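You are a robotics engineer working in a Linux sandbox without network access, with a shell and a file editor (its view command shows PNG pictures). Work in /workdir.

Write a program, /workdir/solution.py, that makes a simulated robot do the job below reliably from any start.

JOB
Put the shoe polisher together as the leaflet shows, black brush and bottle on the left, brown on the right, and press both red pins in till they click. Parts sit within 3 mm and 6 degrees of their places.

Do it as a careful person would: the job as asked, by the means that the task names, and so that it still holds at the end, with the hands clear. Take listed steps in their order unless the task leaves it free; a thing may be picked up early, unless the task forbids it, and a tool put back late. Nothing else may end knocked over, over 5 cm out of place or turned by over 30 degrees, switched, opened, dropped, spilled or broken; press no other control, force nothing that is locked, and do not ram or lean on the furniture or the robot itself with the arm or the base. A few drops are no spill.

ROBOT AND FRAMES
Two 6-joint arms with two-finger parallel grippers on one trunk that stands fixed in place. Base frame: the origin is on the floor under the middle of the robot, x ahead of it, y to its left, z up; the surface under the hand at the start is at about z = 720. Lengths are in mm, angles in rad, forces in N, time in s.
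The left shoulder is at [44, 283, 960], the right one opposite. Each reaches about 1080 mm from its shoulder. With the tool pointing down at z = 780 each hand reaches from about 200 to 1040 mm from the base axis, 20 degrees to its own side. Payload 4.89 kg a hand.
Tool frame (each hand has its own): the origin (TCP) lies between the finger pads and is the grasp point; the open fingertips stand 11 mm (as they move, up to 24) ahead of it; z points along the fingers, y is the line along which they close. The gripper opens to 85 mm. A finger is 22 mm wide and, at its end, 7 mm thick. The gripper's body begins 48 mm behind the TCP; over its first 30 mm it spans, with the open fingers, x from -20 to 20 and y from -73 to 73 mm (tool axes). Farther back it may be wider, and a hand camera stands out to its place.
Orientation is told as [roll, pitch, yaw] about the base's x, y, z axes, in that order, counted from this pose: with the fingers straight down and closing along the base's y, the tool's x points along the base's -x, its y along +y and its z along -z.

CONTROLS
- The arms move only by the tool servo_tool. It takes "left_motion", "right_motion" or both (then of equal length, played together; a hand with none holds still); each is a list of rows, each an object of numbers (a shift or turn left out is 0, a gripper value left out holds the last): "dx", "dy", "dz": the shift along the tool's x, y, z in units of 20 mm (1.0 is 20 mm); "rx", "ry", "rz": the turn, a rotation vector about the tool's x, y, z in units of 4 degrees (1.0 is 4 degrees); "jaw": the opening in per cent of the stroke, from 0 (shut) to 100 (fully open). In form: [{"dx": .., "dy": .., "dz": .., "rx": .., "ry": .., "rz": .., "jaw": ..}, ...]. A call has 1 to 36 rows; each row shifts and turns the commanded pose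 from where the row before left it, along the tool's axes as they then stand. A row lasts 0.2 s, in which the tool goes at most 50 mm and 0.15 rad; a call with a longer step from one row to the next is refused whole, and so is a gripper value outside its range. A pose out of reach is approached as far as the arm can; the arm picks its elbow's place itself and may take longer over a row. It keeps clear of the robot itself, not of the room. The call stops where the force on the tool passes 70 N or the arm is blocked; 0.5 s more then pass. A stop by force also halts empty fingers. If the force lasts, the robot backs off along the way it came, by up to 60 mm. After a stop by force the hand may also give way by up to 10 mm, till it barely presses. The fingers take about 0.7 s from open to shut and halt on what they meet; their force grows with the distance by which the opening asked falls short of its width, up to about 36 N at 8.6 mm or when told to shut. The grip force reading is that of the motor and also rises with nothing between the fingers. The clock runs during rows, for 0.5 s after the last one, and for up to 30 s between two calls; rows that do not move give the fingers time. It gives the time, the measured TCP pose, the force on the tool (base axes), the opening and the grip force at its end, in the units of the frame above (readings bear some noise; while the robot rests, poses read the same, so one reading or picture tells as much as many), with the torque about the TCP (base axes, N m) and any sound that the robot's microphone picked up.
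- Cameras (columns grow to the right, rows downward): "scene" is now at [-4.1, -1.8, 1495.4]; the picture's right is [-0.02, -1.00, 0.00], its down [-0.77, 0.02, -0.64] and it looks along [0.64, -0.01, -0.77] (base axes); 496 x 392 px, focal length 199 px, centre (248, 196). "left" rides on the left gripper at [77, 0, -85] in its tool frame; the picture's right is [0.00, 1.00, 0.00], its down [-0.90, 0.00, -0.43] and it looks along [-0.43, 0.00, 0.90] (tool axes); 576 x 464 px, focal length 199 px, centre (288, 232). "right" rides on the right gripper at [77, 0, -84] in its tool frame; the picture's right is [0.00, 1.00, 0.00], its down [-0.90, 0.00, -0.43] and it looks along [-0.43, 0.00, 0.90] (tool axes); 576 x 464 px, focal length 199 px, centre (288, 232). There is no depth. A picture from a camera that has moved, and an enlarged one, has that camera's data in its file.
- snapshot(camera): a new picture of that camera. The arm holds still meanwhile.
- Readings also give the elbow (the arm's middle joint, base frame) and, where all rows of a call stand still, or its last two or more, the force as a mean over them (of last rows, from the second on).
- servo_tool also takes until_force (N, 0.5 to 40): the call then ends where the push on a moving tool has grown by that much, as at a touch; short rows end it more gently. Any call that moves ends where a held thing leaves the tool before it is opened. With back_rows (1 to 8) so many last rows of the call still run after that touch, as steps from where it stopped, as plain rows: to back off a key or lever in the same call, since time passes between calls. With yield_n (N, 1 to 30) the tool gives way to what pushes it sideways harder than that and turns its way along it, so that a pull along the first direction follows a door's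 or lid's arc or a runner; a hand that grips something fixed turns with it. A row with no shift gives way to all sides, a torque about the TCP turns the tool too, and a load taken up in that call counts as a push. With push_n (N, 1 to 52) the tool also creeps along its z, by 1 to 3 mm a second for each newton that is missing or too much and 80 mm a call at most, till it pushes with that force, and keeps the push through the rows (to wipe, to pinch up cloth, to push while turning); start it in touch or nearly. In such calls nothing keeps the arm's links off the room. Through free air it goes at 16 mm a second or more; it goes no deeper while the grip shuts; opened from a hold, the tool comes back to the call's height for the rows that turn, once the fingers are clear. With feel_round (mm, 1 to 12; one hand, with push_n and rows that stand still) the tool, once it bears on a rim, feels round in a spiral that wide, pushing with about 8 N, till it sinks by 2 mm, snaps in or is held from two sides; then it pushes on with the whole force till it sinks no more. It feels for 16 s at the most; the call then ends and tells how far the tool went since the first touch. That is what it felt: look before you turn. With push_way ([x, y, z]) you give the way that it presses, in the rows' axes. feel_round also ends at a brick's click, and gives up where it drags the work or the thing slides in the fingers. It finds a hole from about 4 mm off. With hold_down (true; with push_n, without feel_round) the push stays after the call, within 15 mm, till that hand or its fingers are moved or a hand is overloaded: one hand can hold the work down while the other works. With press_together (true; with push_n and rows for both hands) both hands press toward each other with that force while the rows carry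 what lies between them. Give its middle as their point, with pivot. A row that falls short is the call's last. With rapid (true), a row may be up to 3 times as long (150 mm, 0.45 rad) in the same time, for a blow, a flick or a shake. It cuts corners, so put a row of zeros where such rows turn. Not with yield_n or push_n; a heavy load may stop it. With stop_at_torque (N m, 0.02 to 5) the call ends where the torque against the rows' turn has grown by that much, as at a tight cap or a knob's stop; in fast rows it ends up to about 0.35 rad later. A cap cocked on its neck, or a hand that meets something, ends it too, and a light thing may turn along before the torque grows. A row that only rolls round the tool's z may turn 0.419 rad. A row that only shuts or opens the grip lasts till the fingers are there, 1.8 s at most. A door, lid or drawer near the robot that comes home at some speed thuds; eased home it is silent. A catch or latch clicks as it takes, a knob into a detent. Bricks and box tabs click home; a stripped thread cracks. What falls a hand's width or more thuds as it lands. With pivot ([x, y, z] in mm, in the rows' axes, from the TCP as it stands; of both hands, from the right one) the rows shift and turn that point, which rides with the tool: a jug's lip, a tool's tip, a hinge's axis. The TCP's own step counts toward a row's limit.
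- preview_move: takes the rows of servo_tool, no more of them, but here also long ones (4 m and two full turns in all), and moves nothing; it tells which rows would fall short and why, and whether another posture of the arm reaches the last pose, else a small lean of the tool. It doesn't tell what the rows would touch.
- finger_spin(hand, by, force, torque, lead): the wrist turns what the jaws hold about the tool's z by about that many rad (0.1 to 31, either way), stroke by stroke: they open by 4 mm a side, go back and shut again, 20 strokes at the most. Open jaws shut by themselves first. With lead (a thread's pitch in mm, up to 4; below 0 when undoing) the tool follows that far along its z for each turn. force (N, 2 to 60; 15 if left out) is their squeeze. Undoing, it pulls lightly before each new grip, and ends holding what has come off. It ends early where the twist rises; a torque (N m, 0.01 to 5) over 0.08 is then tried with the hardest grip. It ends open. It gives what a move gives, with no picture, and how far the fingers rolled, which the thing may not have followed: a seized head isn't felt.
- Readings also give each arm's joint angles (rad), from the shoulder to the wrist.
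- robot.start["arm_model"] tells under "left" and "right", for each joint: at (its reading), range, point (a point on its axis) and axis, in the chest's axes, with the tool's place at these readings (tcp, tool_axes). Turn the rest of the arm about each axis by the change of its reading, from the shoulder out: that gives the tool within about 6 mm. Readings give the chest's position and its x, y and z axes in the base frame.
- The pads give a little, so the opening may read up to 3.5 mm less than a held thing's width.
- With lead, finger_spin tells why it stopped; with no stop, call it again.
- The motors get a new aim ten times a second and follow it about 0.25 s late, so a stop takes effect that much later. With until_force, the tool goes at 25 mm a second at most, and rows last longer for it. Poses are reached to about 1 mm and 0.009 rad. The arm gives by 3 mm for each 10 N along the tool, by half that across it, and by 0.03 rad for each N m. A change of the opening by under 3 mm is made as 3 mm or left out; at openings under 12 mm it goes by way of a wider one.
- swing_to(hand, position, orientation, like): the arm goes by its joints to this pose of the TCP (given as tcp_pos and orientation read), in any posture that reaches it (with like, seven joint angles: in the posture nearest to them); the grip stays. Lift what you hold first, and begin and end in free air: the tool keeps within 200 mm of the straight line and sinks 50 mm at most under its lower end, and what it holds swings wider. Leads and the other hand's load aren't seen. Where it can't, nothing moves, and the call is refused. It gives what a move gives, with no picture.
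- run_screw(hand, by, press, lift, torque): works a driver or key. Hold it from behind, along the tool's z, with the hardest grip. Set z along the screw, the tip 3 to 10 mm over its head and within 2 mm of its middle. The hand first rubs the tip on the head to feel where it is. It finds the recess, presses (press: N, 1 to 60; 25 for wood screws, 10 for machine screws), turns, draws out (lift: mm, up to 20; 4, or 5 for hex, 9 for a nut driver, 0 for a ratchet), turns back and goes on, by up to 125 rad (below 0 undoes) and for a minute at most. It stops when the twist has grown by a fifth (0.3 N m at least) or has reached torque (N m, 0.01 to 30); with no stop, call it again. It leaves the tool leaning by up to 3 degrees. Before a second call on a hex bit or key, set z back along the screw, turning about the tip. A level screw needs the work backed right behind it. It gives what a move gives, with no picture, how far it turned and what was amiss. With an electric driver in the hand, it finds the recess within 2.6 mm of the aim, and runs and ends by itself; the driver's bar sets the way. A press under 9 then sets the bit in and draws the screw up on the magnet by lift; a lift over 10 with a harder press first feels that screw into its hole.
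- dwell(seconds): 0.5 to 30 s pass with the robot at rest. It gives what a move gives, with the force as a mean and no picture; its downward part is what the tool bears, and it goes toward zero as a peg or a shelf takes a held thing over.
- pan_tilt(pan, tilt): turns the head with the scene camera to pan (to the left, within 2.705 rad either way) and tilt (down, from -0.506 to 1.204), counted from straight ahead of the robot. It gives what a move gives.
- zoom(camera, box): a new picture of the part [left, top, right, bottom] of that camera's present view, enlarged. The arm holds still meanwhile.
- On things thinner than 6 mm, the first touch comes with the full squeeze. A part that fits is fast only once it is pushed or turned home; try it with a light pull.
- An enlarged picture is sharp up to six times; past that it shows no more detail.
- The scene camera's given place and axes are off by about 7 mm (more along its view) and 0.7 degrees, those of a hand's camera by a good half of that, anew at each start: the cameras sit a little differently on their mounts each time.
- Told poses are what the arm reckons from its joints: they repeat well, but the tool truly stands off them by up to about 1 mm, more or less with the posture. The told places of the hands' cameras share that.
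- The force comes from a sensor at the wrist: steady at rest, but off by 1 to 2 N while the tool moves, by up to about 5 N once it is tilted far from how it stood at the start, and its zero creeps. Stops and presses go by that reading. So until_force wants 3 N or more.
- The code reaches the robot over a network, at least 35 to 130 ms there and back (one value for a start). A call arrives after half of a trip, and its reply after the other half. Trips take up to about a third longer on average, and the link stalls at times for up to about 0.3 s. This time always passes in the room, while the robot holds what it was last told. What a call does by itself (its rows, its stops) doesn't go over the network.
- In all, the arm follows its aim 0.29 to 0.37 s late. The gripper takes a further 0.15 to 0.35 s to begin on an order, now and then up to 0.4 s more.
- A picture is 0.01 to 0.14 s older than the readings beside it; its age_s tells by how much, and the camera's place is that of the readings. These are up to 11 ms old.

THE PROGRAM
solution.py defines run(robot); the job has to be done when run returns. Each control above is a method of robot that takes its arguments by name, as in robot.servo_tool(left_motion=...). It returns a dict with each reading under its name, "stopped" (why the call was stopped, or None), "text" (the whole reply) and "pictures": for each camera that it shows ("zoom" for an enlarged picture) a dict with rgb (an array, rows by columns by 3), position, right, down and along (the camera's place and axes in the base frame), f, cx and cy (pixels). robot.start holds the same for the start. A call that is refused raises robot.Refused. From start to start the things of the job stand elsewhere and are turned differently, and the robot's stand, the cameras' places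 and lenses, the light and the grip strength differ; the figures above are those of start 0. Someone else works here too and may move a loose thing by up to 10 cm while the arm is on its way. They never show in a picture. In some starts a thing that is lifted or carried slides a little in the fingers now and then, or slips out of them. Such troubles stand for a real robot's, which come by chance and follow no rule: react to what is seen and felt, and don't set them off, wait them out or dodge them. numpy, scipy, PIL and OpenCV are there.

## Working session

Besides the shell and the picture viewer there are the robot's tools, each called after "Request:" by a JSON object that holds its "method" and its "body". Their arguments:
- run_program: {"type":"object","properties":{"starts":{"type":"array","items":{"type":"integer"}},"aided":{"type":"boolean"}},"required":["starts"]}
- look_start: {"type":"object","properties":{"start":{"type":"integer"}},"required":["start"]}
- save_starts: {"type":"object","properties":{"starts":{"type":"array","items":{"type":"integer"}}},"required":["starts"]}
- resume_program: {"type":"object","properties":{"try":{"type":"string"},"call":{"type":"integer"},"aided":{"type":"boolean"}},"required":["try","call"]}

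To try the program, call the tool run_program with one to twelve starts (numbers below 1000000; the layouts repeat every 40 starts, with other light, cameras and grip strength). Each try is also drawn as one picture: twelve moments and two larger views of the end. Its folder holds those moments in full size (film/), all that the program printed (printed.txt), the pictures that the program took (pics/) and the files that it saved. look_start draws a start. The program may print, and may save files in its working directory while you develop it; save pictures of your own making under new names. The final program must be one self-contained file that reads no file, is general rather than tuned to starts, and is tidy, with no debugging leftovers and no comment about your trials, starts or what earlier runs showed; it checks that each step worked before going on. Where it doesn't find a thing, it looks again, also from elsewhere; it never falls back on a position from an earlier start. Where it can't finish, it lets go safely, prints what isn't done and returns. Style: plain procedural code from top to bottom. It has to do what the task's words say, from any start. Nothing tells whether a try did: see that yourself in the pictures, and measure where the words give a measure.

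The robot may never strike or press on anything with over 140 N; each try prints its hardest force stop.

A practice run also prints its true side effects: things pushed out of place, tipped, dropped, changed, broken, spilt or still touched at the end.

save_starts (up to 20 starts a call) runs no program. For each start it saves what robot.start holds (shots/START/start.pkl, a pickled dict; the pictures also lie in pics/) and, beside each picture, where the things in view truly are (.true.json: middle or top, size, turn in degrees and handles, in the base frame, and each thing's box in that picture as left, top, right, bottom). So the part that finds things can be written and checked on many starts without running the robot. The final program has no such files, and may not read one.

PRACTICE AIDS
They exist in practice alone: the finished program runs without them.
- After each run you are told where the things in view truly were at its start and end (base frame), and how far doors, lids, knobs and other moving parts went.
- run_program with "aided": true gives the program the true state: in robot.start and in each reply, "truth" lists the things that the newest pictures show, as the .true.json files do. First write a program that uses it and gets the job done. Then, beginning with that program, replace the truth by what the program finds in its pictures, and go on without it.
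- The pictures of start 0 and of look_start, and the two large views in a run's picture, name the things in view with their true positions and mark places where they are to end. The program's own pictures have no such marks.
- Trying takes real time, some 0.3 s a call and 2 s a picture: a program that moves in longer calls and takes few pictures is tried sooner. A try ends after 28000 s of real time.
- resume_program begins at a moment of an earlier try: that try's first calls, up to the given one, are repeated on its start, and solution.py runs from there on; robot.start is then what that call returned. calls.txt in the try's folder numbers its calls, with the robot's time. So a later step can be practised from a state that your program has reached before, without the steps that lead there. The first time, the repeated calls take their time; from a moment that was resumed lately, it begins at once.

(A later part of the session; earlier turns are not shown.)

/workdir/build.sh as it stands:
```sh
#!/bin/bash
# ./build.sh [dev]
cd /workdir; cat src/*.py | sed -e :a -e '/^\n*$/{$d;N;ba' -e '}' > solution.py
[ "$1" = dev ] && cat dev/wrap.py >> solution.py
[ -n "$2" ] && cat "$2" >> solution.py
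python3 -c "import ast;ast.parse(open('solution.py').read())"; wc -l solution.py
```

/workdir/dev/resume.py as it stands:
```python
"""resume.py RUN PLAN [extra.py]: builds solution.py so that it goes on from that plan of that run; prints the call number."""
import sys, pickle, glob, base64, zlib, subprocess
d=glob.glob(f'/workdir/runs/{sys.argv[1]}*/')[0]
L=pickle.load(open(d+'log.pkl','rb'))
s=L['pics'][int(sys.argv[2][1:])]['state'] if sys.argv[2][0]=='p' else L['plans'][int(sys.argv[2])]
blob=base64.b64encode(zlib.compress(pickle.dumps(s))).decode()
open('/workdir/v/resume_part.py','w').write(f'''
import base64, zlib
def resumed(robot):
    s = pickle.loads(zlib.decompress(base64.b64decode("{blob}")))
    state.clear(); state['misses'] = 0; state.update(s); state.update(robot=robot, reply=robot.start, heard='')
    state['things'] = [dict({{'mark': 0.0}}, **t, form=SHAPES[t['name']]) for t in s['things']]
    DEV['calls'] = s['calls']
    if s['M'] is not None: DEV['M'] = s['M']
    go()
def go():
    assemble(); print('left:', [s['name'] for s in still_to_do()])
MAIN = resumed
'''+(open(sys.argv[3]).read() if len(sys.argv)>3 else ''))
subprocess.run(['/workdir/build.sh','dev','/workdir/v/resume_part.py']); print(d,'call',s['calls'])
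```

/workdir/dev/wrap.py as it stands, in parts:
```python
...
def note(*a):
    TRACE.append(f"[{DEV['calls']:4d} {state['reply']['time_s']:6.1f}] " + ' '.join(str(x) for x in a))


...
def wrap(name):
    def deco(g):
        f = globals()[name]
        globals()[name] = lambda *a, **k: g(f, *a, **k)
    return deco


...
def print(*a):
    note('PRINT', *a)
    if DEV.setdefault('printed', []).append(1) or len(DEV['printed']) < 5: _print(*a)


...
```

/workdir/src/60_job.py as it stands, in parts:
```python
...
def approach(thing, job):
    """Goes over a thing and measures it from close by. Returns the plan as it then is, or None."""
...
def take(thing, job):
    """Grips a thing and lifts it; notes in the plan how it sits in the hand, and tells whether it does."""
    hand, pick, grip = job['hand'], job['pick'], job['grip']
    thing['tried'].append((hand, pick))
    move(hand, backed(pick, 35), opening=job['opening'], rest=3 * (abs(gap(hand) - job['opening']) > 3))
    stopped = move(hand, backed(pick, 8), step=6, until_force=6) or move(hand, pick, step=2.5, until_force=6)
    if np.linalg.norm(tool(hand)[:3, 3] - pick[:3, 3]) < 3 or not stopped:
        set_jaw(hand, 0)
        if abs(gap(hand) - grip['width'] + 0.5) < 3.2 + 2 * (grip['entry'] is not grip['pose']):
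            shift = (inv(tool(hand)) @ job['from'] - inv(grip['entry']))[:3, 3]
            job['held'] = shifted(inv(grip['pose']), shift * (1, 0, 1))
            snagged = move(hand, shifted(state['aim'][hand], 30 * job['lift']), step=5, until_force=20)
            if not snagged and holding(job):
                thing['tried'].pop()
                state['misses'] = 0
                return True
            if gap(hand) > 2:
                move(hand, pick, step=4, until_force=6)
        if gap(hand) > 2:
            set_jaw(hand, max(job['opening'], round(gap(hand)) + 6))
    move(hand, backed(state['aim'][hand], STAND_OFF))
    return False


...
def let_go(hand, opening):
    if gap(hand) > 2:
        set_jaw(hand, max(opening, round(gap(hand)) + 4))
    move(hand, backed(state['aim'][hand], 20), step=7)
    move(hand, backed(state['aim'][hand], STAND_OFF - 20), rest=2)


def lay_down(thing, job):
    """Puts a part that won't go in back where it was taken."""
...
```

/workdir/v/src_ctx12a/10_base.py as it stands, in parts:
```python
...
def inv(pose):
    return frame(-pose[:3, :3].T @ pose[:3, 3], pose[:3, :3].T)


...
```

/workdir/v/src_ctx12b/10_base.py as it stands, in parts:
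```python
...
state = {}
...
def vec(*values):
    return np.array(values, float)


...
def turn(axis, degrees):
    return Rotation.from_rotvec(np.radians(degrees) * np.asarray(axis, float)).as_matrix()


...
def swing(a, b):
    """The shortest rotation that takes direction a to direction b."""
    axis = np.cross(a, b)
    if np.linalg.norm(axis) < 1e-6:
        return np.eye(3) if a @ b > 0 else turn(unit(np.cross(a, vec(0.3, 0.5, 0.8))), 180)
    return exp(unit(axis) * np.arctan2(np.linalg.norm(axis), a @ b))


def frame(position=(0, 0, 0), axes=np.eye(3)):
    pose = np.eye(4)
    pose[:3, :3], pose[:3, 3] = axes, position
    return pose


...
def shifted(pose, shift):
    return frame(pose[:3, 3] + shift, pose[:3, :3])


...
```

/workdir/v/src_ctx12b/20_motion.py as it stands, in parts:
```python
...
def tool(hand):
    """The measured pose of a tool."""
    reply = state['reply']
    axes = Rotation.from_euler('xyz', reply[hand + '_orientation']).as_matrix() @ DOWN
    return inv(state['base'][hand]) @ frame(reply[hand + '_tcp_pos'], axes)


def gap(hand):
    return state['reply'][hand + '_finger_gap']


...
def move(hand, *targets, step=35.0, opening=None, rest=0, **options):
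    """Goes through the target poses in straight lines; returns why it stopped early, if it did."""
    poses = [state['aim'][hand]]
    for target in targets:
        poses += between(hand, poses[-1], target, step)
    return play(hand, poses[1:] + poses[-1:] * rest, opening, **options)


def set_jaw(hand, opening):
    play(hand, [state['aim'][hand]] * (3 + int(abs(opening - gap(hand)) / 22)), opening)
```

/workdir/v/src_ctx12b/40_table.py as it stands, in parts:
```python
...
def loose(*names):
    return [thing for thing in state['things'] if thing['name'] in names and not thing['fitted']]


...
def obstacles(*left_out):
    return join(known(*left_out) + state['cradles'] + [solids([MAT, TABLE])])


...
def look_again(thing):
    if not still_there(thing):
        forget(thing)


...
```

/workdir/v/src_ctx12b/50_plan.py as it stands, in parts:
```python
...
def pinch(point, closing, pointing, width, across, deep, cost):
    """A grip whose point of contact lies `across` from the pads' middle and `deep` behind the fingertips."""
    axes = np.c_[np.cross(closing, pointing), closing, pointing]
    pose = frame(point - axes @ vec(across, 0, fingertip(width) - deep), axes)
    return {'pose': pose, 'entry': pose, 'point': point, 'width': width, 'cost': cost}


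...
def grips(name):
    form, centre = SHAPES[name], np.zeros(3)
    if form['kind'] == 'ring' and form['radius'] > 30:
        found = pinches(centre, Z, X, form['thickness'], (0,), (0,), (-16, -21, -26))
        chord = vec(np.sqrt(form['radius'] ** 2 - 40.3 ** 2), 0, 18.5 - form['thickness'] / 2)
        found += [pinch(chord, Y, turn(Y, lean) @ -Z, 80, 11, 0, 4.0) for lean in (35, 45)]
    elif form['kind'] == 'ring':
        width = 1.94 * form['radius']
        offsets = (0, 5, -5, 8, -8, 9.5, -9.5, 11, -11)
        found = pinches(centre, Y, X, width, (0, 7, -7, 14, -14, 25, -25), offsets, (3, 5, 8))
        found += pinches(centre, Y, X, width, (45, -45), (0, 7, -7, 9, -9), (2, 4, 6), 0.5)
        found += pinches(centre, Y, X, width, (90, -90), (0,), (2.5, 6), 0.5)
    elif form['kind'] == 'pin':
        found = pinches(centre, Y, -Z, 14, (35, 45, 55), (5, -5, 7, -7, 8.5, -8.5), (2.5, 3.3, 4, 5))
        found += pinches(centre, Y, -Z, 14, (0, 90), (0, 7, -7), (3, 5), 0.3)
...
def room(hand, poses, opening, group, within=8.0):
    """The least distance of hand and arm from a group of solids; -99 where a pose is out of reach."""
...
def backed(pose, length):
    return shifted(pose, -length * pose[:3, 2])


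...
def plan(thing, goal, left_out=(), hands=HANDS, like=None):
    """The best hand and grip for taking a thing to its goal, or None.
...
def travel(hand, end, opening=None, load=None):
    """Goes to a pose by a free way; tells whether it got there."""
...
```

```bash
cd /workdir; grep -h -A14 -E "PLAN.*(brush|buff).*grip'?, (array)?\(\[2[14]\.[0-9],  ?0\. ?, 2[68]" runs/0[2-5]*/trace.txt -H | grep -E "PLAN|set_jaw<take|take<.*until=20|slipped" | sed 's/runs.//; s/.trace.txt//; s/array//g' | cut -c1-190 | grep -v 058_ | head -80
```

```text
021_start10:[ 219  463.4] PLAN 0 0.2s ('brown brush', ([-124.3,  -31.7,   15. ])) ('right', 'cost 5.0 lean 45/45 to', ([  0., -97.,  66.]), 'grip', ([21.9,  0. , 28.9]), 85, 85, '')
021_start10-[ 227  482.1]   r set_jaw<take<transfer 6 rows jaw0  p [-158.2  -20.6   20.1] miss [0.2 0.2 0.4] F [1.9, 2.6, -0.7] gap 79.2 
021_start10-[ 228  484.0]   r take<transfer<carry_out 6 rows  until=20 p [-168.9   -9.9   46. ] miss [ 0.4 -0.1  0.5] F [1.3, 1.8, -1.7] gap 79.2 
028_start58:[ 188  359.6] PLAN 5 0.2s ('black brush', ([ 95.3, 363.9,  42.5])) ('left', 'cost 4.3 lean 2/45 to', ([ 0., 97., 66.]), 'grip', ([21.9,  0. , 28.9]), 85, 85, '')
028_start58-[ 197  387.0]   l set_jaw<take<transfer 6 rows jaw0  p [ 98.3 401.5  85.4] miss [ 2.9 15.1 15. ] F [-4.2, 28.5, 21.5] gap 0.0 
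028_start58:[ 211  409.7] PLAN 6 0.2s ('black brush', ([107.7, 363.9,  23.6])) ('left', 'cost 5.0 lean 44/45 to', ([ 0., 97., 66.]), 'grip', ([21.9,  0. , 28.9]), 85, 85, '')
028_start58-[ 219  421.9]   l set_jaw<take<transfer 6 rows jaw0  p [104.5 398.2  28.9] miss [ 0.2 -0.5  0. ] F [-1.1, 0.6, -0.4] gap 80.0 
028_start58-[ 220  423.8]   l take<transfer<carry_out 6 rows  until=20 p [104.3 398.8  59. ] miss [0.  0.1 0.1] F [-0.7, 0.2, -1.6] gap 80.0 
029_start23:[ 167  311.4] PLAN 5 0.1s ('black brush', ([ 71.5, 243.5,  14.9])) ('left', 'cost 5.0 lean 44/45 to', ([ 0., 97., 66.]), 'grip', ([21.9,  0. , 28.9]), 85, 85, '')
029_start23-[ 175  329.5]   l set_jaw<take<transfer 6 rows jaw0  p [ 60.7 278.2  24.2] miss [0.2 1.6 4.7] F [-3.5, 3.9, 12.3] gap 0.0 
029_start23:[ 185  343.4] PLAN 6 0.1s ('black brush', ([ 86.5, 214.4,  14.5])) ('left', 'cost 5.2 lean 35/55 to', ([ 0., 97., 66.]), 'grip', ([24.5,  0. , 26.7]), 85, 85, '')
029_start23-[ 193  357.2]   l set_jaw<take<transfer 6 rows jaw0  p [ 74.3 253.3  21.2] miss [0.9 5.2 1.4] F [-0.2, 13.1, 1.4] gap 71.6 
029_start23-[ 194  359.8]   l set_jaw<take<transfer 3 rows jaw85  p [ 73.5 256.9  21.7] miss [0.1 8.8 1.9] F [-0.3, 1.7, 0.5] gap 85.1 
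029_start23:[ 228  413.8] PLAN 7 0.1s ('black brush', ([ 89.9, 213.1,  14.8])) ('left', 'cost 5.1 lean 44/45 to', ([ 0., 97., 66.]), 'grip', ([21.9,  0. , 28.9]), 85, 85, '')
029_start23-[ 236  441.8]   l set_jaw<take<transfer 6 rows jaw0  p [ 61.7 239.2  19.8] miss [-2.5  1.9  0.4] F [-10.9, 6.0, 0.6] gap 75.2 
029_start23-[ 237  443.9]   l set_jaw<take<transfer 3 rows jaw85  p [ 61.8 239.2  19.7] miss [-2.4  1.9  0.3] F [-0.3, 1.4, 0.3] gap 85.1 
029_start23:[ 246  457.0] PLAN 8 5.5s ('black brush', ([ 90.5, 213. ,  14.4])) ('left', 'cost 7.6 lean 45/45 to', ([-140. ,  150. ,   44.4]), 'grip', ([21.9,  0. , 28.9]), 85, 85, '')
029_start23-[ 254  476.7]   l set_jaw<take<transfer 6 rows jaw0  p [ 61.4 238.9  20.3] miss [-2.6  1.9  0.9] F [-11.2, 5.4, 2.0] gap 75.2 
029_start23-[ 255  479.3]   l set_jaw<take<transfer 3 rows jaw85  p [ 59.1 240.4  20.2] miss [-4.9  3.4  0.8] F [-0.4, 1.5, -0.3] gap 85.1 
029_start23:[ 264  492.3] PLAN 9 5.4s ('black brush', ([ 90.5, 212.9,  14.4])) ('left', 'cost 7.7 lean 35/55 to', ([-140. ,  150. ,   44.4]), 'grip', ([24.5,  0. , 26.7]), 85, 85, '')
029_start23-[ 272  511.8]   l set_jaw<take<transfer 6 rows jaw0  p [ 70.9 243.   23.6] miss [-0.3  0.5  0.7] F [-3.9, 2.4, 1.4] gap 79.2 
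029_start23-[ 273  513.7]   l take<transfer<carry_out 6 rows  until=20 p [ 60.9 253.9  48.7] miss [0.6 0.5 0. ] F [0.1, 0.8, -1.2] gap 79.2 
```

```bash
cd /workdir; export OMP_NUM_THREADS=1; python3 - <<'E'
def edit(p,*pairs):
    s=open(p).read()
    for a,b in pairs:
        assert s.count(a)==1,a
        s=s.replace(a,b)
    open(p,'w').write(s)
edit('src/50_plan.py',('''        found += [pinch(chord, Y, turn(Y, lean) @ -Z, 80, 11, 0, 4.0) for lean in (35, 45)]
''','''        found += [dict(pinch(chord, Y, turn(Y, lean) @ -Z, 82, 11, 0, 4.0), deeper=(12 - chord[0]) * X)
                  for lean in (35, 45)]
'''))
edit('src/60_job.py',('''    """Grips a thing and lifts it; notes in the plan how it sits in the hand, and tells whether it does."""
''','''    """Grips a thing and lifts it; notes in the plan how it sits in the hand, and tells whether it does.

    A wheel that is wider than the jaws is taken by its rim, with the open fingers slid on as far as they go.
    """
'''),('''        set_jaw(hand, 0)
        if abs(''','''        if 'deeper' in grip:
            move(hand, shifted(pick, job['from'][:3, :3] @ grip['deeper']), step=1.5, until_force=4)
        set_jaw(hand, 0)
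        if abs('''))
E
head -3 runs/058_start186/calls.txt; tail -2 runs/058_start186/calls.txt; cat > v/x.py <<'E'


@wrap('keep_watch')
def _(f):
    if any(t['fitted'] == 3 for t in state['things']) and any(t['fitted'] == 7 for t in state['things']) or DEV['calls'] > 230: raise RuntimeError('enough')
    f()

_go = go
def go():
    state.update({'checked at': np.eye(4), 'lost at': vec(95, 335, 0), 'carried': None}); _go()
E
python3 dev/resume.py 058_start186 1 v/x.py; python3 - <<'E'
exec(open('/workdir/dev/off.py').read())
for n in ('black brush','buff'): print(n,[(g['width'],g.get('deeper')) for g in grips(n)])
E
```

```text
1 3.1 s servo_tool
2 6.6 s servo_tool
3 7.8 s pan_tilt
456 904.5 s servo_tool
457 904.6 s zoom
2467 solution.py
/workdir/runs/058_start186/ call 75
black brush [(30, None), (30, None), (30, None), (30, None), (30, None), (30, None), (82, array([-6.87, -0.  , -0.  ])), (82, array([-6.87, -0.  , -0.  ]))]
buff [(22, None), (22, None), (22, None), (22, None), (22, None), (22, None), (82, array([-3., -0., -0.])), (82, array([-3., -0., -0.]))]
```

```bash
cd /workdir; sed -i 's/deeper=(12 - chord\[0\])/deeper=(10 - chord[0])/' src/50_plan.py; python3 dev/resume.py 058_start186 1 v/x.py; sed -n 199,203p runs/058_start186/calls.txt
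```

```text
2467 solution.py
/workdir/runs/058_start186/ call 75
199 404.4 s zoom
200 409.2 s servo_tool
201 409.2 s zoom
202 414.0 s servo_tool
203 414.1 s zoom
```

Request:
{"method": "resume_program", "body": {"try": "058_start186", "call": 201, "aided": true}}

```text
start 186: the program ran to its end; ended at 738 s after 166 calls; force stops 0; side effects: none; picture: runs/059_start186/film.png
truly, at the start (base frame, mm): metal flange middle [735.0, 370.0, 747.0], turned 0.0 degrees; black brush wheel middle [845.0, 415.0, 772.0], turned 0.0 degrees; yellow spacer middle [735.0, 470.0, 742.0], turned 180.0 degrees; felt buff middle [845.0, 482.0, 771.0], turned -1.0 degrees; metal flange middle [735.0, 420.0, 747.0], turned 0.0 degrees; green splash guard middle [872.0, 346.0, 736.0], turned 103.0 degrees; black cream bottle middle [662.0, 296.0, 766.0], turned 63.0 degrees; metal flange middle [735.0, -210.0, 747.0], turned 0.0 degrees; brown brush wheel middle [845.0, -255.0, 772.0], turned 0.0 degrees; yellow spacer middle [735.0, -310.0, 742.0], turned 180.0 degrees; felt buff middle [845.0, -322.0, 771.0], turned -1.0 degrees; metal flange middle [735.0, -260.0, 747.0], turned 0.0 degrees; green splash guard middle [906.0, -128.0, 731.0], turned 79.0 degrees; brown cream bottle middle [642.0, -177.0, 766.0], turned -156.0 degrees; red locking pin middle [609.0, 486.0, 736.0], turned 79.0 degrees; red locking pin middle [627.0, -260.0, 736.0], turned -4.0 degrees
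truly, at the end (base frame, mm): metal flange middle [750.0, 158.0, 795.0], turned 0.0 degrees; black brush wheel middle [750.0, 177.0, 795.0], turned 0.0 degrees; yellow spacer middle [750.0, 200.0, 795.0], turned 0.0 degrees; felt buff middle [750.0, 219.0, 795.0], turned 0.0 degrees; metal flange middle [735.0, 420.0, 747.0], turned 0.0 degrees; green splash guard middle [872.0, 344.0, 736.0], turned 102.0 degrees; black cream bottle middle [662.0, 296.0, 766.0], turned 63.0 degrees; brown brush wheel middle [750.0, -17.0, 795.0], turned 180.0 degrees; yellow spacer middle [750.0, -40.0, 795.0], turned 180.0 degrees; felt buff middle [833.0, -255.0, 749.0], turned -90.0 degrees; metal flange middle [735.0, -260.0, 747.0], turned 0.0 degrees; green splash guard middle [906.0, -128.0, 731.0], turned 79.0 degrees; brown cream bottle middle [642.0, -177.0, 766.0], turned -156.0 degrees; red locking pin middle [609.0, 486.0, 736.0], turned 79.0 degrees; red locking pin middle [627.0, -260.0, 736.0], turned -4.0 degrees; shoe polisher middle [750.0, 80.0, 777.0], turned -90.0 degrees
The buff slipped out of the fingers.
Traceback (most recent call last):
  File "solution.py", line 2428, in _
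    globals().get('MAIN', f)(Spy(robot))
    ~~~~~~~~~~~~~~~~~~~~~~~~^^^^^^^^^^^^
  File "solution.py", line 2454, in resumed
    go()
    ~~^^
  File "solution.py", line 2467, in go
    state.update({'checked at': np.eye(4), 'lost at': vec(95, 335, 0), 'carried': None}); _go()
                                                                                          ~~~^^
  File "solution.py", line 2456, in go
    assemble(); print('left:', [s['name'] for s in still_to_do()])
    ~~~~~~~~^^
  File "solution.py", line 2204, in assemble
    keep_watch()
    ~~~~~~~~~~^^
  File "solution.py", line 2322, in <lambda>
    globals()[name] = lambda *a, **k: g(f, *a, **k)
                                      ~^^^^^^^^^^^^
  File "solution.py", line 2462, in _
    if any(t['fitted'] == 3 for t in state['things']) and any(t['fitted'] == 7 for t in state['things']) or DEV['calls'] > 230: raise RuntimeError('enough')
                                                                                                                                ^^^^^^^^^^^^^^^^^^^^^^^^^^^^
RuntimeError: enough
```

```bash
cd /workdir; cp v/final_056.py solution.py; grep -vE "look [0-9]+ |^\[.{11}\]   [lr] (travel|let_go)|take<.*(jaw|5 rows|4 rows  until=6)|watch" runs/059_start186/trace.txt | sed 's/array//g; s/<transfer//; s/<carry_out//' | cut -c1-200 | sed -n 1,110p
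```

```text
[  79  414.0] PLAN 0 0.2s ('black brush', ([ 94.5, 364.1,  42.4])) ('left', 'cost 5.4 lean 2/45 to', ([ 0., 97., 66.]), 'grip', ([21.9,  0. , 28.1]), 85, 85, '')
[  83  420.4] confirm black brush [3, 4] True mark 0.74 [ 94.6 364.2  41.4] moved [ 0.1  0.1 -1. ] axis [  0. -68.  73.] (truth-est [ 0.4 -1.2  0.6] tilt 44)
[  87  426.7]   l take 6 rows  until=4 p [ 94.7 381.4  63. ] miss [0.2 0.9 0.4] F [-0.2, -0.3, 0.4] gap 85.2 
[  89  430.9]   l take 6 rows  until=20 p [ 94.5 381.   92.4] miss [-0.1  0.2 -0.3] F [-1.2, -0.5, -1.1] gap 82.3 
[  93  444.3] held black brush change [0.6 0.  0.6] [ 0.8 -1.6  0.9] (truth-est [-0.2 -0.1 -0.8] tilt 91)
[  95  452.6]   l line_up<bring_home 4 rows   p [ -0.3 206.2  94. ] miss [-0.2 -0.1 -0.1] F [1.0, -1.1, -1.0] gap 82.3 
[  96  458.9]   l push_home<bring_home 28 rows  until=10.0 p [ -0.3 101.   95.2] miss [-0.1  4.7  1.1] F [0.0, -1.6, 2.8] gap 82.1 stopped in row 28 (left hand): F's line, as far along as the tool got
[  97  460.4]   l set_jaw<let_go 3 rows jaw86  p [  1.  101.1  94.2] miss [1.2 0.1 0.1] F [0.9, -0.7, 0.7] gap 85.2 
[ 102  467.5] confirm black brush [7, 8] True mark 0.57 [ 0.1 96.5 66.2] moved [ 0.2 -0.6 -0.8] axis [  0. 100.   2.] (truth-est [-0.1  0.5 -0.2] tilt 90)
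[ 106  471.9] PLAN 1 0.2s ('brown brush', ([  94.2, -334.1,   44.6])) ('right', 'cost 0.7 lean 3/0 to', ([  0., -97.,  66.]), 'grip', ([-0., -0., 45.]), 46, 37, '')
[ 110  479.6] confirm brown brush [12, 13] True mark 0.77 [  94.7 -335.6   43.2] moved [ 0.5 -1.6 -1.4] axis [  0. 100.   0.] (truth-est [ 0.3  0.6 -0.2] tilt 90)
[ 115  488.4]   r take 6 rows  until=20 p [  93.9 -336.   117.3] miss [-0.8 -0.2 -0.9] F [0.0, 0.0, -0.7] gap 30.0 
[ 119  496.7] held brown brush change [ 0.1 -1.2 -0.8] [0.4 0.5 1.7] (truth-est [-0.   0.1 -0. ] tilt 91)
[ 121  504.1]   r line_up<bring_home 4 rows   p [   0.2 -201.4  110.5] miss [0.4 0.2 0.5] F [-0.2, 0.2, -0.5] gap 30.0 
[ 122  510.8]   r push_home<bring_home 28 rows  until=10.0 p [  0.  -96.2 110.5] miss [ 0.2 -4.6  0.5] F [0.4, -1.7, -2.2] gap 30.0 stopped in row 28 (right hand): F's line, as far along as the tool g
[ 123  512.5]   r set_jaw<let_go 3 rows jaw37  p [ -0.2 -95.5 111.3] miss [-0.   0.7  1.3] F [0.0, 0.0, 0.9] gap 37.7 
[ 128  519.1] confirm brown brush [16, 17] True mark 0.75 [  0.4 -97.1  66.4] moved [ 0.6  0.3 -0.1] axis [   3. -100.    1.] (truth-est [-0.4  0.1 -0.4] tilt 90)
[ 132  524.0] PLAN 2 3.7s ('spacer', ([ -15.2, -389.5,   12.3])) ('right', 'cost 1.1 lean 1/0 to', ([   0., -120.,   66.]), 'grip', ([-11. ,   0. ,  21.4]), 41.22, 37.22, '')
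[ 136  534.0] confirm spacer [21, 22] True mark 0.98 [ -15.2 -390.    12.6] moved [ 0.1 -0.5  0.2] axis [ -0. 100.   0.] (truth-est [ 0.2 -0.   0.4] tilt 90)
[ 141  544.6]   r take 6 rows  until=20 p [ -15.3 -399.5   63.1] miss [-0.2  0.  -0.7] F [0.0, -0.1, 0.2] gap 25.2 
[ 145  552.5] held spacer change [0.5 0.2 0.1] [-0.2  1.3  0.2] (truth-est [ 0.1  0.5 -0.2] tilt 90)
[ 147  559.7]   r line_up<bring_home 4 rows   p [   0.3 -205.6   86.7] miss [ 0.  -0.5  0. ] F [0.0, -0.2, 0.5] gap 25.2 
[ 148  565.3]   r push_home<bring_home 22 rows  until=10.0 p [   0.3 -129.9   87.2] miss [ 0.1 -4.8  0.5] F [0.7, -1.4, 0.3] gap 25.2 stopped in row 22 (right hand): F's line, as far along as the tool
[ 149  567.0]   r set_jaw<let_go 3 rows jaw37  p [   0.4 -129.7   87.3] miss [0.2 0.2 0.6] F [-0.1, -0.4, 0.5] gap 37.2 
[ 154  574.0] confirm spacer [25, 26] True mark 0.92 [   0.1 -120.2   65.6] moved [ 0.1  0.2 -0.9] axis [ -1. 100.   1.] (truth-est [-0.1  0.2  0.4] tilt 90)
[ 158  579.0] PLAN 3 3.5s ('spacer', ([-14.9, 390.4,  12.3])) ('left', 'cost 1.1 lean 1/0 to', ([  0., 120.,  66.]), 'grip', ([-11. ,   0. ,  21.4]), 41.22, 37.22, '')
[ 162  589.1] confirm spacer [30, 31] True mark 0.96 [-14.8 390.1  12.6] moved [ 0.2 -0.4  0.3] axis [   0. -100.   -1.] (truth-est [-0.2 -0.1  0.4] tilt 90)
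[ 167  599.7]   l take 6 rows  until=20 p [-15.5 400.5  63.9] miss [-0.7 -0.3 -0.2] F [-0.2, 0.1, -0.8] gap 25.2 
[ 171  608.4] held spacer change [0.4 0.1 0.1] [0.1 0.8 0.3] (truth-est [-0.  -0.9  0.2] tilt 90)
[ 173  616.5]   l line_up<bring_home 4 rows   p [ -0.3 205.7  86.6] miss [-0.2 -0.5 -0.2] F [-0.6, -0.6, 0.0] gap 25.2 
[ 174  621.7]   l push_home<bring_home 22 rows  until=10.0 p [ -0.3 130.7  86.8] miss [-0.2  4.5 -0. ] F [0.0, 0.8, -0.6] gap 25.2 stopped in row 22 (left hand): F's line, as far along as the tool got
[ 175  623.4]   l set_jaw<let_go 3 rows jaw37  p [ -0.3 130.9  86.8] miss [-0.2  0.2 -0. ] F [0.0, -0.5, -0.9] gap 37.2 
[ 180  630.1] confirm spacer [34, 35] True mark 0.89 [  0.  120.3  65.9] moved [ 0.3  0.2 -0. ] axis [ -1. 100.  -1.] (truth-est [-0.  -0.3  0.1] tilt 90)
[ 184  634.4] PLAN 4 0.2s ('buff', ([  95. , -402.1,   41.4])) ('right', 'cost 0.5 lean 0/0 to', ([   0., -139.,   66.]), 'grip', ([ 0. ,  0. , 40.6]), 38, 26.5, '')
[ 188  641.7] confirm buff [39, 40] True mark 0.88 [  94.6 -402.    41.7] moved [-0.4  0.1  0.3] axis [   0. -100.    0.] (truth-est [0.4 0.  0.3] tilt 90)
[ 193  650.1]   r take 6 rows  until=20 p [  94.7 -402.5  112.2] miss [ 0.1 -0.5 -0. ] F [0.3, -0.2, 0.1] gap 22.1 
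[ 197  655.8] PRINT The buff slipped out of the fingers.
[ 197  655.8] NOTE forget None ['buff'] transfer<assemble
[ 201  660.4] NOTE search 0
[ 211  677.7] FOUND 0.8s missing {}
[ 211  677.7]       buff [  82.4 -335.3   20.4] [ -0.  -1. 100.] (truth-est [ 0.6  0.3 -0.4] tilt 0)
[ 215  688.4] confirm buff [50, 51] True mark 0.94 [  82.4 -335.3   20.1] moved [ 0.   0.  -0.3] axis [ -0.  -0. 100.] (truth-est [ 0.6  0.3 -0.1] tilt 0)
[ 219  693.3] PLAN 6 0.1s ('buff', ([ 96.6, 417.3,  41.5])) ('left', 'cost 0.6 lean 9/0 to', ([  0., 139.,  66.]), 'grip', ([ 0. ,  0. , 40.6]), 38, 26.5, '')
[ 223  700.1] confirm buff [55, 56] True mark 0.88 [ 94.7 412.4  44.2] moved [-1.9 -4.8  2.7] axis [  0.  96. -28.] (truth-est [ 0.3 -0.4 -1.2] tilt 74)
[ 228  709.0]   l take 6 rows  until=20 p [ 95.  423.1 113.7] miss [ 0.3 -0.2  0.5] F [-0.5, -1.0, -1.3] gap 22.3 
[ 232  717.6] held buff change [-0.6  0.1  1.5] [-1.1 -0.8 -0.3] (truth-est [-0.6 -0.5  0.6] tilt 91)
[ 234  725.4]   l line_up<bring_home 4 rows   p [ -0.9 198.7 108.2] miss [-0.3 -0.4  0.1] F [0.1, -0.5, -0.2] gap 22.1 
[ 235  729.7]   l push_home<bring_home 18 rows  until=10.0 p [ -0.5 139.3 108.4] miss [0.1 3.2 0.3] F [-0.3, 8.9, -2.9] gap 22.1 
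[ 236  731.6]   l set_jaw<let_go 3 rows jaw26  p [ -0.5 139.5 108.4] miss [0.1 3.4 0.3] F [-0.1, -0.3, -0.8] gap 26.4 
[ 241  738.3] confirm buff [59, 60] True mark 0.89 [  0.1 139.3  65.8] moved [ 0.2  0.4 -0.5] axis [  0. 100.  -1.] (truth-est [-0.1 -0.3  0.2] tilt 90)
Traceback (most recent call last):
  File "solution.py", line 2428, in _
    globals().get('MAIN', f)(Spy(robot))
    ~~~~~~~~~~~~~~~~~~~~~~~~^^^^^^^^^^^^
  File "solution.py", line 2454, in resumed
    go()
    ~~^^
  File "solution.py", line 2467, in go
    state.update({'checked at': np.eye(4), 'lost at': vec(95, 335, 0), 'carried': None}); _go()
                                                                                          ~~~^^
  File "solution.py", line 2456, in go
    assemble(); print('left:', [s['name'] for s in still_to_do()])
    ~~~~~~~~^^
  File "solution.py", line 2204, in assemble
  File "solution.py", line 2322, in <lambda>
    globals()[name] = lambda *a, **k: g(f, *a, **k)
                                      ~^^^^^^^^^^^^
  File "solution.py", line 2462, in _
    if any(t['fitted'] == 3 for t in state['things']) and any(t['fitted'] == 7 for t in state['things']) or DEV['calls'] > 230: raise RuntimeError('enough')
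                                                                                                                                ^^^^^^^^^^^^^^^^^^^^^^^^^^^^
RuntimeError: enough

[ 241  738.3] NOTE memory 230 MB cpu 25
```

```bash
cd /workdir; cat > v/x.py <<'E'


def go():
    state.update({'checked at': np.eye(4), 'lost at': vec(95, 335, 0), 'carried': None})
    for name, count in (('black brush', 8), ('buff', 4)):
        thing = min(loose(name), key=lambda t: -t['pose'][1, 3])
        for k in range(count):
            thing['tried'] = []
            job = plan(thing, None, hands=['left'])
            note('PLAN', name, thing['pose'][:3, 3], job and (job['cost'], job['grip']['width']))
            job = job and approach(thing, dict(job, goal=None))
            if not job:
                note('NOTE no job'); look_again(thing); continue
            ok = take(thing, job)
            note('RESULT', name, ok, gap('left'))
            if ok:
                thing['pose'] = tool('left') @ job['held']
                spot = vec(-120, 60 if name == 'buff' else -60, 0) if name != 'buff' else vec(-130, 80, 0)
                flat = swing(thing['pose'][:3, 2], Z * np.sign(thing['pose'][2, 2])) @ thing['pose'][:3, :3]
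                best = None
                for yaw in ([7, -23] if k % 2 else [-11, 19]) + [0, 40, -40, 70, -70, 100, -100, 130, -130]:
                    end = frame((*spot[:2], thing['form']['thickness'] / 2), turn(Z, yaw) @ flat) @ inv(job['held'])
                    if room('left', [end, shifted(end, 30 * Z), backed(end, 55)], 85, obstacles(thing)) > 0: best = end; break
                if best is None: note('NOTE nowhere'); lay_down(thing, job); look_again(thing); continue
                travel('left', shifted(best, 30 * Z), load=(thing, job['held']))
                note('RESULT carried', gap('left'))
                move('left', shifted(best, -2 * Z), step=3, until_force=5)
                thing['pose'] = tool('left') @ job['held'] @ frame(axes=turn(Z, 11))
                let_go('left', 85)
                if gap('left') < 2: look_again(thing)
            else: look_again(thing)
E
python3 dev/resume.py 058_start186 4 v/x.py; grep -E "watch 4|look (8[6-9]|9[0-2]) " runs/058_start186/trace.txt | cut -c1-100
```

```text
2488 solution.py
/workdir/runs/058_start186/ call 176
[ 178  581.8] look 86 scene head_views<keep_watch<assemble
[ 179  581.8] look 87 scene head_views<keep_watch<assemble
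[ 180  581.8] look 88 scene head_views<keep_watch<assemble
[ 182  587.0] look 89 left close_look<peek<still_there
[ 184  591.1] look 90 left close_look<peek<still_there
[ 186  599.0] look 91 left close_look<peek<still_there
[ 188  602.4] look 92 left close_look<peek<still_there
[ 188  602.4] watch 4 gu85 bu85 br69 bl86 br75 sp84 sp69 pi57 pi68 fl77 fl64 bl74
```

```bash
cd /workdir; sed -i "s/^    for name, count in/    keep_watch()\n    for name, count in/" v/x.py; python3 dev/resume.py 058_start186 4 v/x.py
```

```text
2489 solution.py
/workdir/runs/058_start186/ call 176
```

Request:
{"method": "resume_program", "body": {"try": "058_start186", "call": 302, "aided": true}}

```text
start 186: the program ran to its end; ended at 898 s after 194 calls; force stops 0; side effects: none; picture: runs/060_start186/film.png
truly, at the start (base frame, mm): metal flange middle [735.0, 370.0, 747.0], turned 0.0 degrees; black brush wheel middle [845.0, 415.0, 772.0], turned 0.0 degrees; yellow spacer middle [735.0, 470.0, 742.0], turned 180.0 degrees; felt buff middle [845.0, 482.0, 771.0], turned -1.0 degrees; metal flange middle [735.0, 420.0, 747.0], turned 0.0 degrees; green splash guard middle [872.0, 346.0, 736.0], turned 103.0 degrees; black cream bottle middle [662.0, 296.0, 766.0], turned 63.0 degrees; metal flange middle [735.0, -210.0, 747.0], turned 0.0 degrees; brown brush wheel middle [845.0, -255.0, 772.0], turned 0.0 degrees; yellow spacer middle [735.0, -310.0, 742.0], turned 180.0 degrees; felt buff middle [845.0, -322.0, 771.0], turned -1.0 degrees; metal flange middle [735.0, -260.0, 747.0], turned 0.0 degrees; green splash guard middle [906.0, -128.0, 731.0], turned 79.0 degrees; brown cream bottle middle [642.0, -177.0, 766.0], turned -156.0 degrees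; red locking pin middle [609.0, 486.0, 736.0], turned 79.0 degrees; red locking pin middle [627.0, -260.0, 736.0], turned -4.0 degrees
truly, at the end (base frame, mm): black brush wheel middle [635.0, 13.0, 752.0], turned -77.0 degrees; yellow spacer middle [735.0, 470.0, 742.0], turned 180.0 degrees; felt buff middle [620.0, 158.0, 740.0], turned -99.0 degrees; metal flange middle [735.0, 420.0, 747.0], turned 0.0 degrees; green splash guard middle [878.0, 332.0, 731.0], turned 96.0 degrees; black cream bottle middle [662.0, 296.0, 766.0], turned 63.0 degrees; metal flange middle [750.0, 2.0, 795.0], turned 0.0 degrees; brown brush wheel middle [845.0, -255.0, 772.0], turned 0.0 degrees; felt buff middle [845.0, -322.0, 771.0], turned -2.0 degrees; metal flange middle [735.0, -260.0, 747.0], turned 0.0 degrees; green splash guard middle [906.0, -128.0, 731.0], turned 79.0 degrees; brown cream bottle middle [642.0, -177.0, 766.0], turned -156.0 degrees; red locking pin middle [627.0, -261.0, 736.0], turned -4.0 degrees; shoe polisher middle [750.0, 80.0, 777.0], turned -90.0 degrees; blue work board middle [740.0, 80.0, 735.0], turned -90.0 degrees
```

```bash
cd /workdir; cp v/final_056.py solution.py; grep -E "PLAN|RESULT|NOTE|until=4|set_jaw<take|Error" runs/060_start186/trace.txt | sed 's/array//g; s/<transfer//; s/<carry_out//' | cut -c1-170
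```

```text
[ 180  581.8] NOTE look again guard [121.6 264.2   7.3] 0.48 keep_watch<go<resumed
[ 184  591.2] NOTE look again buff [ 96.6 417.3  41.5] 0.25 keep_watch<go<resumed
[ 188  602.4] PLAN black brush [112.7 361.9  23.8] (np.float64(4.813722208760046), 82)
[ 196  614.5]   l take<go<resumed 6 rows  until=4 p [118.3 336.1  31.1] miss [ 0.4 -0.6  0.2] F [-1.6, -0.2, 0.8] gap 84.7 
[ 197  616.8]   l set_jaw<take<go 6 rows jaw0  p [118.4 336.   32. ] miss [ 0.5 -0.7  1.1] F [-1.4, -1.3, 3.6] gap 80.9 
[ 198  618.7] RESULT black brush True 80.4
[ 199  624.1] RESULT carried 80.4
[ 203  630.8] PLAN black brush [-121.4  -60.    26.2] (np.float64(5.225636064821978), 82)
[ 212  648.4]   l take<go<resumed 6 rows  until=4 p [-125.1  -27.8   28.7] miss [ 0.2 -0.2  0.4] F [0.2, -0.2, -0.1] gap 85.2 
[ 213  650.8]   l set_jaw<take<go 6 rows jaw0  p [-125.4  -27.3   29. ] miss [-0.1  0.3  0.7] F [-0.6, 0.4, 3.0] gap 79.7 
[ 214  652.9] RESULT black brush True 79.2
[ 215  654.5] RESULT carried 79.2
[ 219  660.9] PLAN black brush [-119.1  -60.6   26.3] (np.float64(5.221518929604535), 82)
[ 227  671.2]   l take<go<resumed 6 rows  until=4 p [-122.5  -45.8   28.8] miss [-0.1  0.7  0.2] F [-0.1, -0.5, 0.1] gap 85.2 
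[ 228  673.3]   l set_jaw<take<go 6 rows jaw0  p [-122.6  -45.6   29.3] miss [-0.2  0.8  0.7] F [-0.2, -0.4, 3.3] gap 82.1 
[ 229  675.4] RESULT black brush True 81.6
[ 230  677.3] RESULT carried 81.6
[ 234  683.9] PLAN black brush [-119.9  -59.7   24.8] (np.float64(5.2091917255959235), 82)
[ 242  694.0]   l take<go<resumed 6 rows  until=4 p [-123.5  -38.8   28.6] miss [0.6 0.8 0.2] F [0.1, -0.5, -0.3] gap 85.2 
[ 243  696.3]   l set_jaw<take<go 6 rows jaw0  p [-123.6  -39.1   29.3] miss [0.4 0.3 0.9] F [0.3, -0.8, 2.8] gap 81.1 
[ 244  698.4] RESULT black brush True 81.1
[ 245  699.9] RESULT carried 81.1
[ 249  706.5] PLAN black brush [-119.7  -60.4   25.9] (np.float64(5.213904550904258), 82)
[ 257  716.7]   l take<go<resumed 6 rows  until=4 p [-127.2  -42.8   28.9] miss [0.2 0.6 0.6] F [-0.2, 0.3, 0.4] gap 85.2 
[ 258  719.0]   l set_jaw<take<go 6 rows jaw0  p [-127.3  -42.7   29.1] miss [0.1 0.7 0.7] F [-0.1, 0.1, 3.0] gap 83.5 
[ 259  721.1] RESULT black brush True 83.5
[ 260  723.0] RESULT carried 83.5
[ 264  729.6] PLAN black brush [-120.5  -59.8   21.9] (np.float64(5.206982897904893), 82)
[ 272  739.7]   l take<go<resumed 6 rows  until=4 p [-128.5  -37.7   28.1] miss [0.3 0.5 0.2] F [0.0, -0.2, 0.4] gap 85.2 
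[ 273  742.0]   l set_jaw<take<go 6 rows jaw0  p [-128.8  -37.5   28.9] miss [0.  0.7 1. ] F [-0.1, -0.9, 2.5] gap 79.9 
[ 274  744.1] RESULT black brush True 79.9
[ 275  745.6] RESULT carried 79.9
[ 279  751.9] PLAN black brush [-120.2  -60.3   27.3] (np.float64(5.219371582573132), 82)
[ 287  761.9]   l take<go<resumed 6 rows  until=4 p [-128.4  -44.8   28.2] miss [ 0.  -0.  -0.3] F [0.1, -0.5, 0.0] gap 85.2 
[ 288  764.2]   l set_jaw<take<go 6 rows jaw0  p [-128.4  -44.7   28.6] miss [0.  0.1 0.1] F [0.2, -0.4, 0.0] gap 84.0 
[ 289  766.1] RESULT black brush True 84.0
[ 290  768.0] RESULT carried 84.0
[ 294  774.5] PLAN black brush [-120.6  -59.6   21.9] (np.float64(5.212973435068007), 82)
[ 302  784.9]   l take<go<resumed 6 rows  until=4 p [-130.3  -38.    29.1] miss [-0.4  0.2  0.7] F [0.0, -0.4, 0.0] gap 85.2 
[ 303  787.2]   l set_jaw<take<go 6 rows jaw0  p [-130.4  -37.7   29.6] miss [-0.5  0.5  1. ] F [0.2, -0.1, 2.4] gap 81.6 
[ 304  789.3] RESULT black brush True 81.6
[ 305  790.8] RESULT carried 81.6
[ 309  797.6] PLAN buff [ 94.9 449.2  13. ] (np.float64(4.456195601559347), 82)
[ 318  814.2]   l take<go<resumed 4 rows  until=4 p [ 91.8 432.2  29.6] miss [-0.5  0.3 -0. ] F [-1.1, -0.6, 0.1] gap 85.2 
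[ 319  816.5]   l set_jaw<take<go 6 rows jaw0  p [ 91.9 432.2  29.9] miss [-0.4  0.3  0.3] F [-1.3, -0.4, 0.4] gap 82.3 
[ 320  818.6] RESULT buff True 82.3
[ 321  823.1] RESULT carried 82.3
[ 325  830.6] PLAN buff [-130.    80.1   11.4] (np.float64(4.801224084335275), 82)
[ 333  840.0]   l take<go<resumed 4 rows  until=4 p [-136.1   54.7   22.1] miss [ 0.4 -0.9 -0.3] F [-1.4, -0.4, 0.9] gap 85.2 
[ 334  842.4]   l set_jaw<take<go 6 rows jaw0  p [-136.8   54.6   22.7] miss [-0.3 -0.6  0.3] F [-1.9, -0.3, 1.1] gap 81.1 
[ 335  844.2] RESULT buff True 81.1
[ 336  845.7] RESULT carried 81.1
[ 340  853.2] PLAN buff [-130.2   79.3   11.1] (np.float64(4.805357789265696), 82)
[ 348  862.6]   l take<go<resumed 4 rows  until=4 p [-134.6   53.9   22.6] miss [ 0.4 -0.   0.2] F [-1.6, -0.2, 0.8] gap 85.2 
[ 349  864.9]   l set_jaw<take<go 6 rows jaw0  p [-134.7   53.8   22.9] miss [ 0.3 -0.1  0.5] F [-1.5, 0.2, 1.0] gap 80.9 
[ 350  866.8] RESULT buff True 80.9
[ 351  868.3] RESULT carried 80.9
[ 355  875.9] PLAN buff [-129.7   79.6   11.4] (np.float64(4.810438117995689), 82)
[ 363  885.4]   l take<go<resumed 4 rows  until=4 p [-134.8   53.7   22.8] miss [ 0.3 -0.6  0.2] F [-1.7, -0.4, 0.5] gap 85.2 
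[ 364  887.7]   l set_jaw<take<go 6 rows jaw0  p [-134.9   53.9   23. ] miss [ 0.2 -0.3  0.4] F [-1.7, 0.0, 0.7] gap 81.6 
[ 365  889.6] RESULT buff True 81.6
[ 366  891.1] RESULT carried 81.6
[ 370  898.3] NOTE memory 187 MB cpu 7
```

```bash
cd /workdir && export OMP_NUM_THREADS=1 && ./build.sh && awk 'length>120 {print FILENAME": "FNR": "$0}' solution.py; python3 dev/lint.py; wc -l solution.py; diff solution.py v/final_056.py
```

```text
2261 solution.py
unused top ['run']
dups []
2261 solution.py
768,773c768,770
< def best_poses(form, spot, clues, rng, leans):
<     """The poses near a spot that explain the views best: many tries, of which the better ones are refined.
< 
<     Half of the tries lean out of the shape's ways to rest by some `leans` degrees.
<     """
<     size, count = form['size'], 900
---
> def best_poses(form, spot, clues, rng):
>     """The poses near a spot that explain the views best: many tries, of which the better ones are refined."""
>     size, count, leans = form['size'], 900, form['kind'] == 'guard'
781c778
<             poses[::2] = jostle(poses[::2], 0, vec(leans, leans, 0), rng)
---
>             poses[::2] = jostle(poses[::2], 0, vec(18, 18, 0), rng)
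786c783
<         free = leans > 0 or stage > 5 and form['kind'] in ('ring', 'pin')
---
>         free = leans or stage > 5 and form['kind'] in ('ring', 'pin')
864,873d860
< def rounds(form):
<     """For each round of tries at a spot: how far the shape may lean, and between which marks the round is worth it.
< 
<     Guards often lean on something; other parts only after one of them has been dropped or moved.
<     """
<     if form['kind'] == 'guard':
<         return [(18, 0.2, 0.9)] * 4
<     return [(0, 0.35, 0.6)] * 2 + [(28, 0.1, 0.6), (28, 0.25, 0.6)] * ('lost at' in state)
< 
< 
892,896c879,884
<         for again, (leans, hopeless, good) in enumerate(rounds(form)):
<             if not again or hopeless < mark < good:
<                 tries = best_poses(form, pose[:3, 3] if again % 2 else spot, clues, rng, leans)
<                 pose, mark = best_fit([(pose, mark)] + [settle(form, start, near, masked, (4, 4, 4, 6, 6, 6), wide=wide)
<                                                         for start in tries for wide in (False, True)])
---
>         for again in range(4):
>             tries = best_poses(form, pose[:3, 3] if again % 2 else spot, clues, rng)
>             pose, mark = best_fit([(pose, mark)] + [settle(form, start, near, masked, (4, 4, 4, 6, 6, 6), wide=wide)
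>                                                     for start in tries for wide in (False, True)])
>             if not (0.2 < mark < 0.9 if form['kind'] == 'guard' else 0.35 < mark < 0.6 and not again):
>                 break
1328,1329c1316
<         found += [dict(pinch(chord, Y, turn(Y, lean) @ -Z, 82, 11, 0, 4.0), deeper=(10 - chord[0]) * X)
<                   for lean in (35, 45)]
---
>         found += [pinch(chord, Y, turn(Y, lean) @ -Z, 80, 11, 0, 4.0) for lean in (35, 45)]
1645,1648c1632
<     """Grips a thing and lifts it; notes in the plan how it sits in the hand, and tells whether it does.
< 
<     A wheel that is wider than the jaws is taken by its rim, with the open fingers slid on as far as they go.
<     """
---
>     """Grips a thing and lifts it; notes in the plan how it sits in the hand, and tells whether it does."""
1654,1655d1637
<         if 'deeper' in grip:
<             move(hand, shifted(pick, job['from'][:3, :3] @ grip['deeper']), step=1.5, until_force=4)
```

```bash
cd /workdir && cp solution.py v/final_061.py && cp -r src v/src_ctx12c && tail -60 solution.py
```

```text
    efforts, searches, stuck = np.zeros(count + 1), 0, 0
    while True:
        keep_watch()
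        todo = still_to_do()
        if not todo or efforts[todo[0]['number']] >= 24:
            return
        efforts[todo[0]['number']] += 1
        things = loose(todo[0]['name'])
        if not any(missing(name) for name in PARTS):
            searches = 0
        elif searches < 4 or not things and searches < 8:
            searches += 1
            if searches < 3 or not clear_a_guard(todo, lambda guard: guard['pose'][2, 2] < 0.95):
                search(searches % 4 - 1)
            continue
        if not things:
            return
        if len(todo) == count and clear_a_guard(todo, lambda guard: awkward(guard, todo)):
            continue
        thing, job = next_move(things, todo)
        if not job:
            loosen(things, todo[0], stuck > 0)
        stuck = 0 if job and carry_out(thing, job) else stuck + 1
        if stuck % 4 == 2:
            measure_polisher()
        elif stuck % 4 == 3:
            second_opinion(todo[0]['name'])
        elif stuck % 4 == 0 and stuck and job and any(thing is other for other in loose(*PARTS)):
            shove(thing)


def begin(robot):
    """Starts with the job's frame on the table under the hands, till the polisher is found."""
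    start = robot.start
    cameras = HANDS + ('scene',)
    state.clear()
    state.update(robot=robot, reply=start, heard='', misses=0, carried=None, things=[], cradles=[],
                 base={camera: frame((700, 0, 729)) for camera in cameras},
                 mount={camera: np.eye(4) for camera in cameras}, mat={camera: [] for camera in cameras},
                 lens={camera: optics(camera, start['pictures'][camera]) for camera in cameras})
    state['checked at'] = np.eye(4)
    state['aim'] = {hand: tool(hand) for hand in HANDS}
    state['seat'] = {hand: inv(tool(hand)) @ viewpoint(state['lens'][hand]) for hand in HANDS}


def run(robot):
    begin(robot)
    try:
        if find_polisher() and survey():
            assemble()
        else:
            print('The polisher was not found.')
    except (robot.Refused, ValueError) as trouble:
        print('The work had to be broken off:', trouble)
        if state['carried']:
            lay_down(*state['carried'])
    for hand in HANDS:
        park(hand)
    for step in still_to_do():
        print(f"Not done: the {step['name']} on the {'left' if step['side'] > 0 else 'right'} is not fitted.")
```

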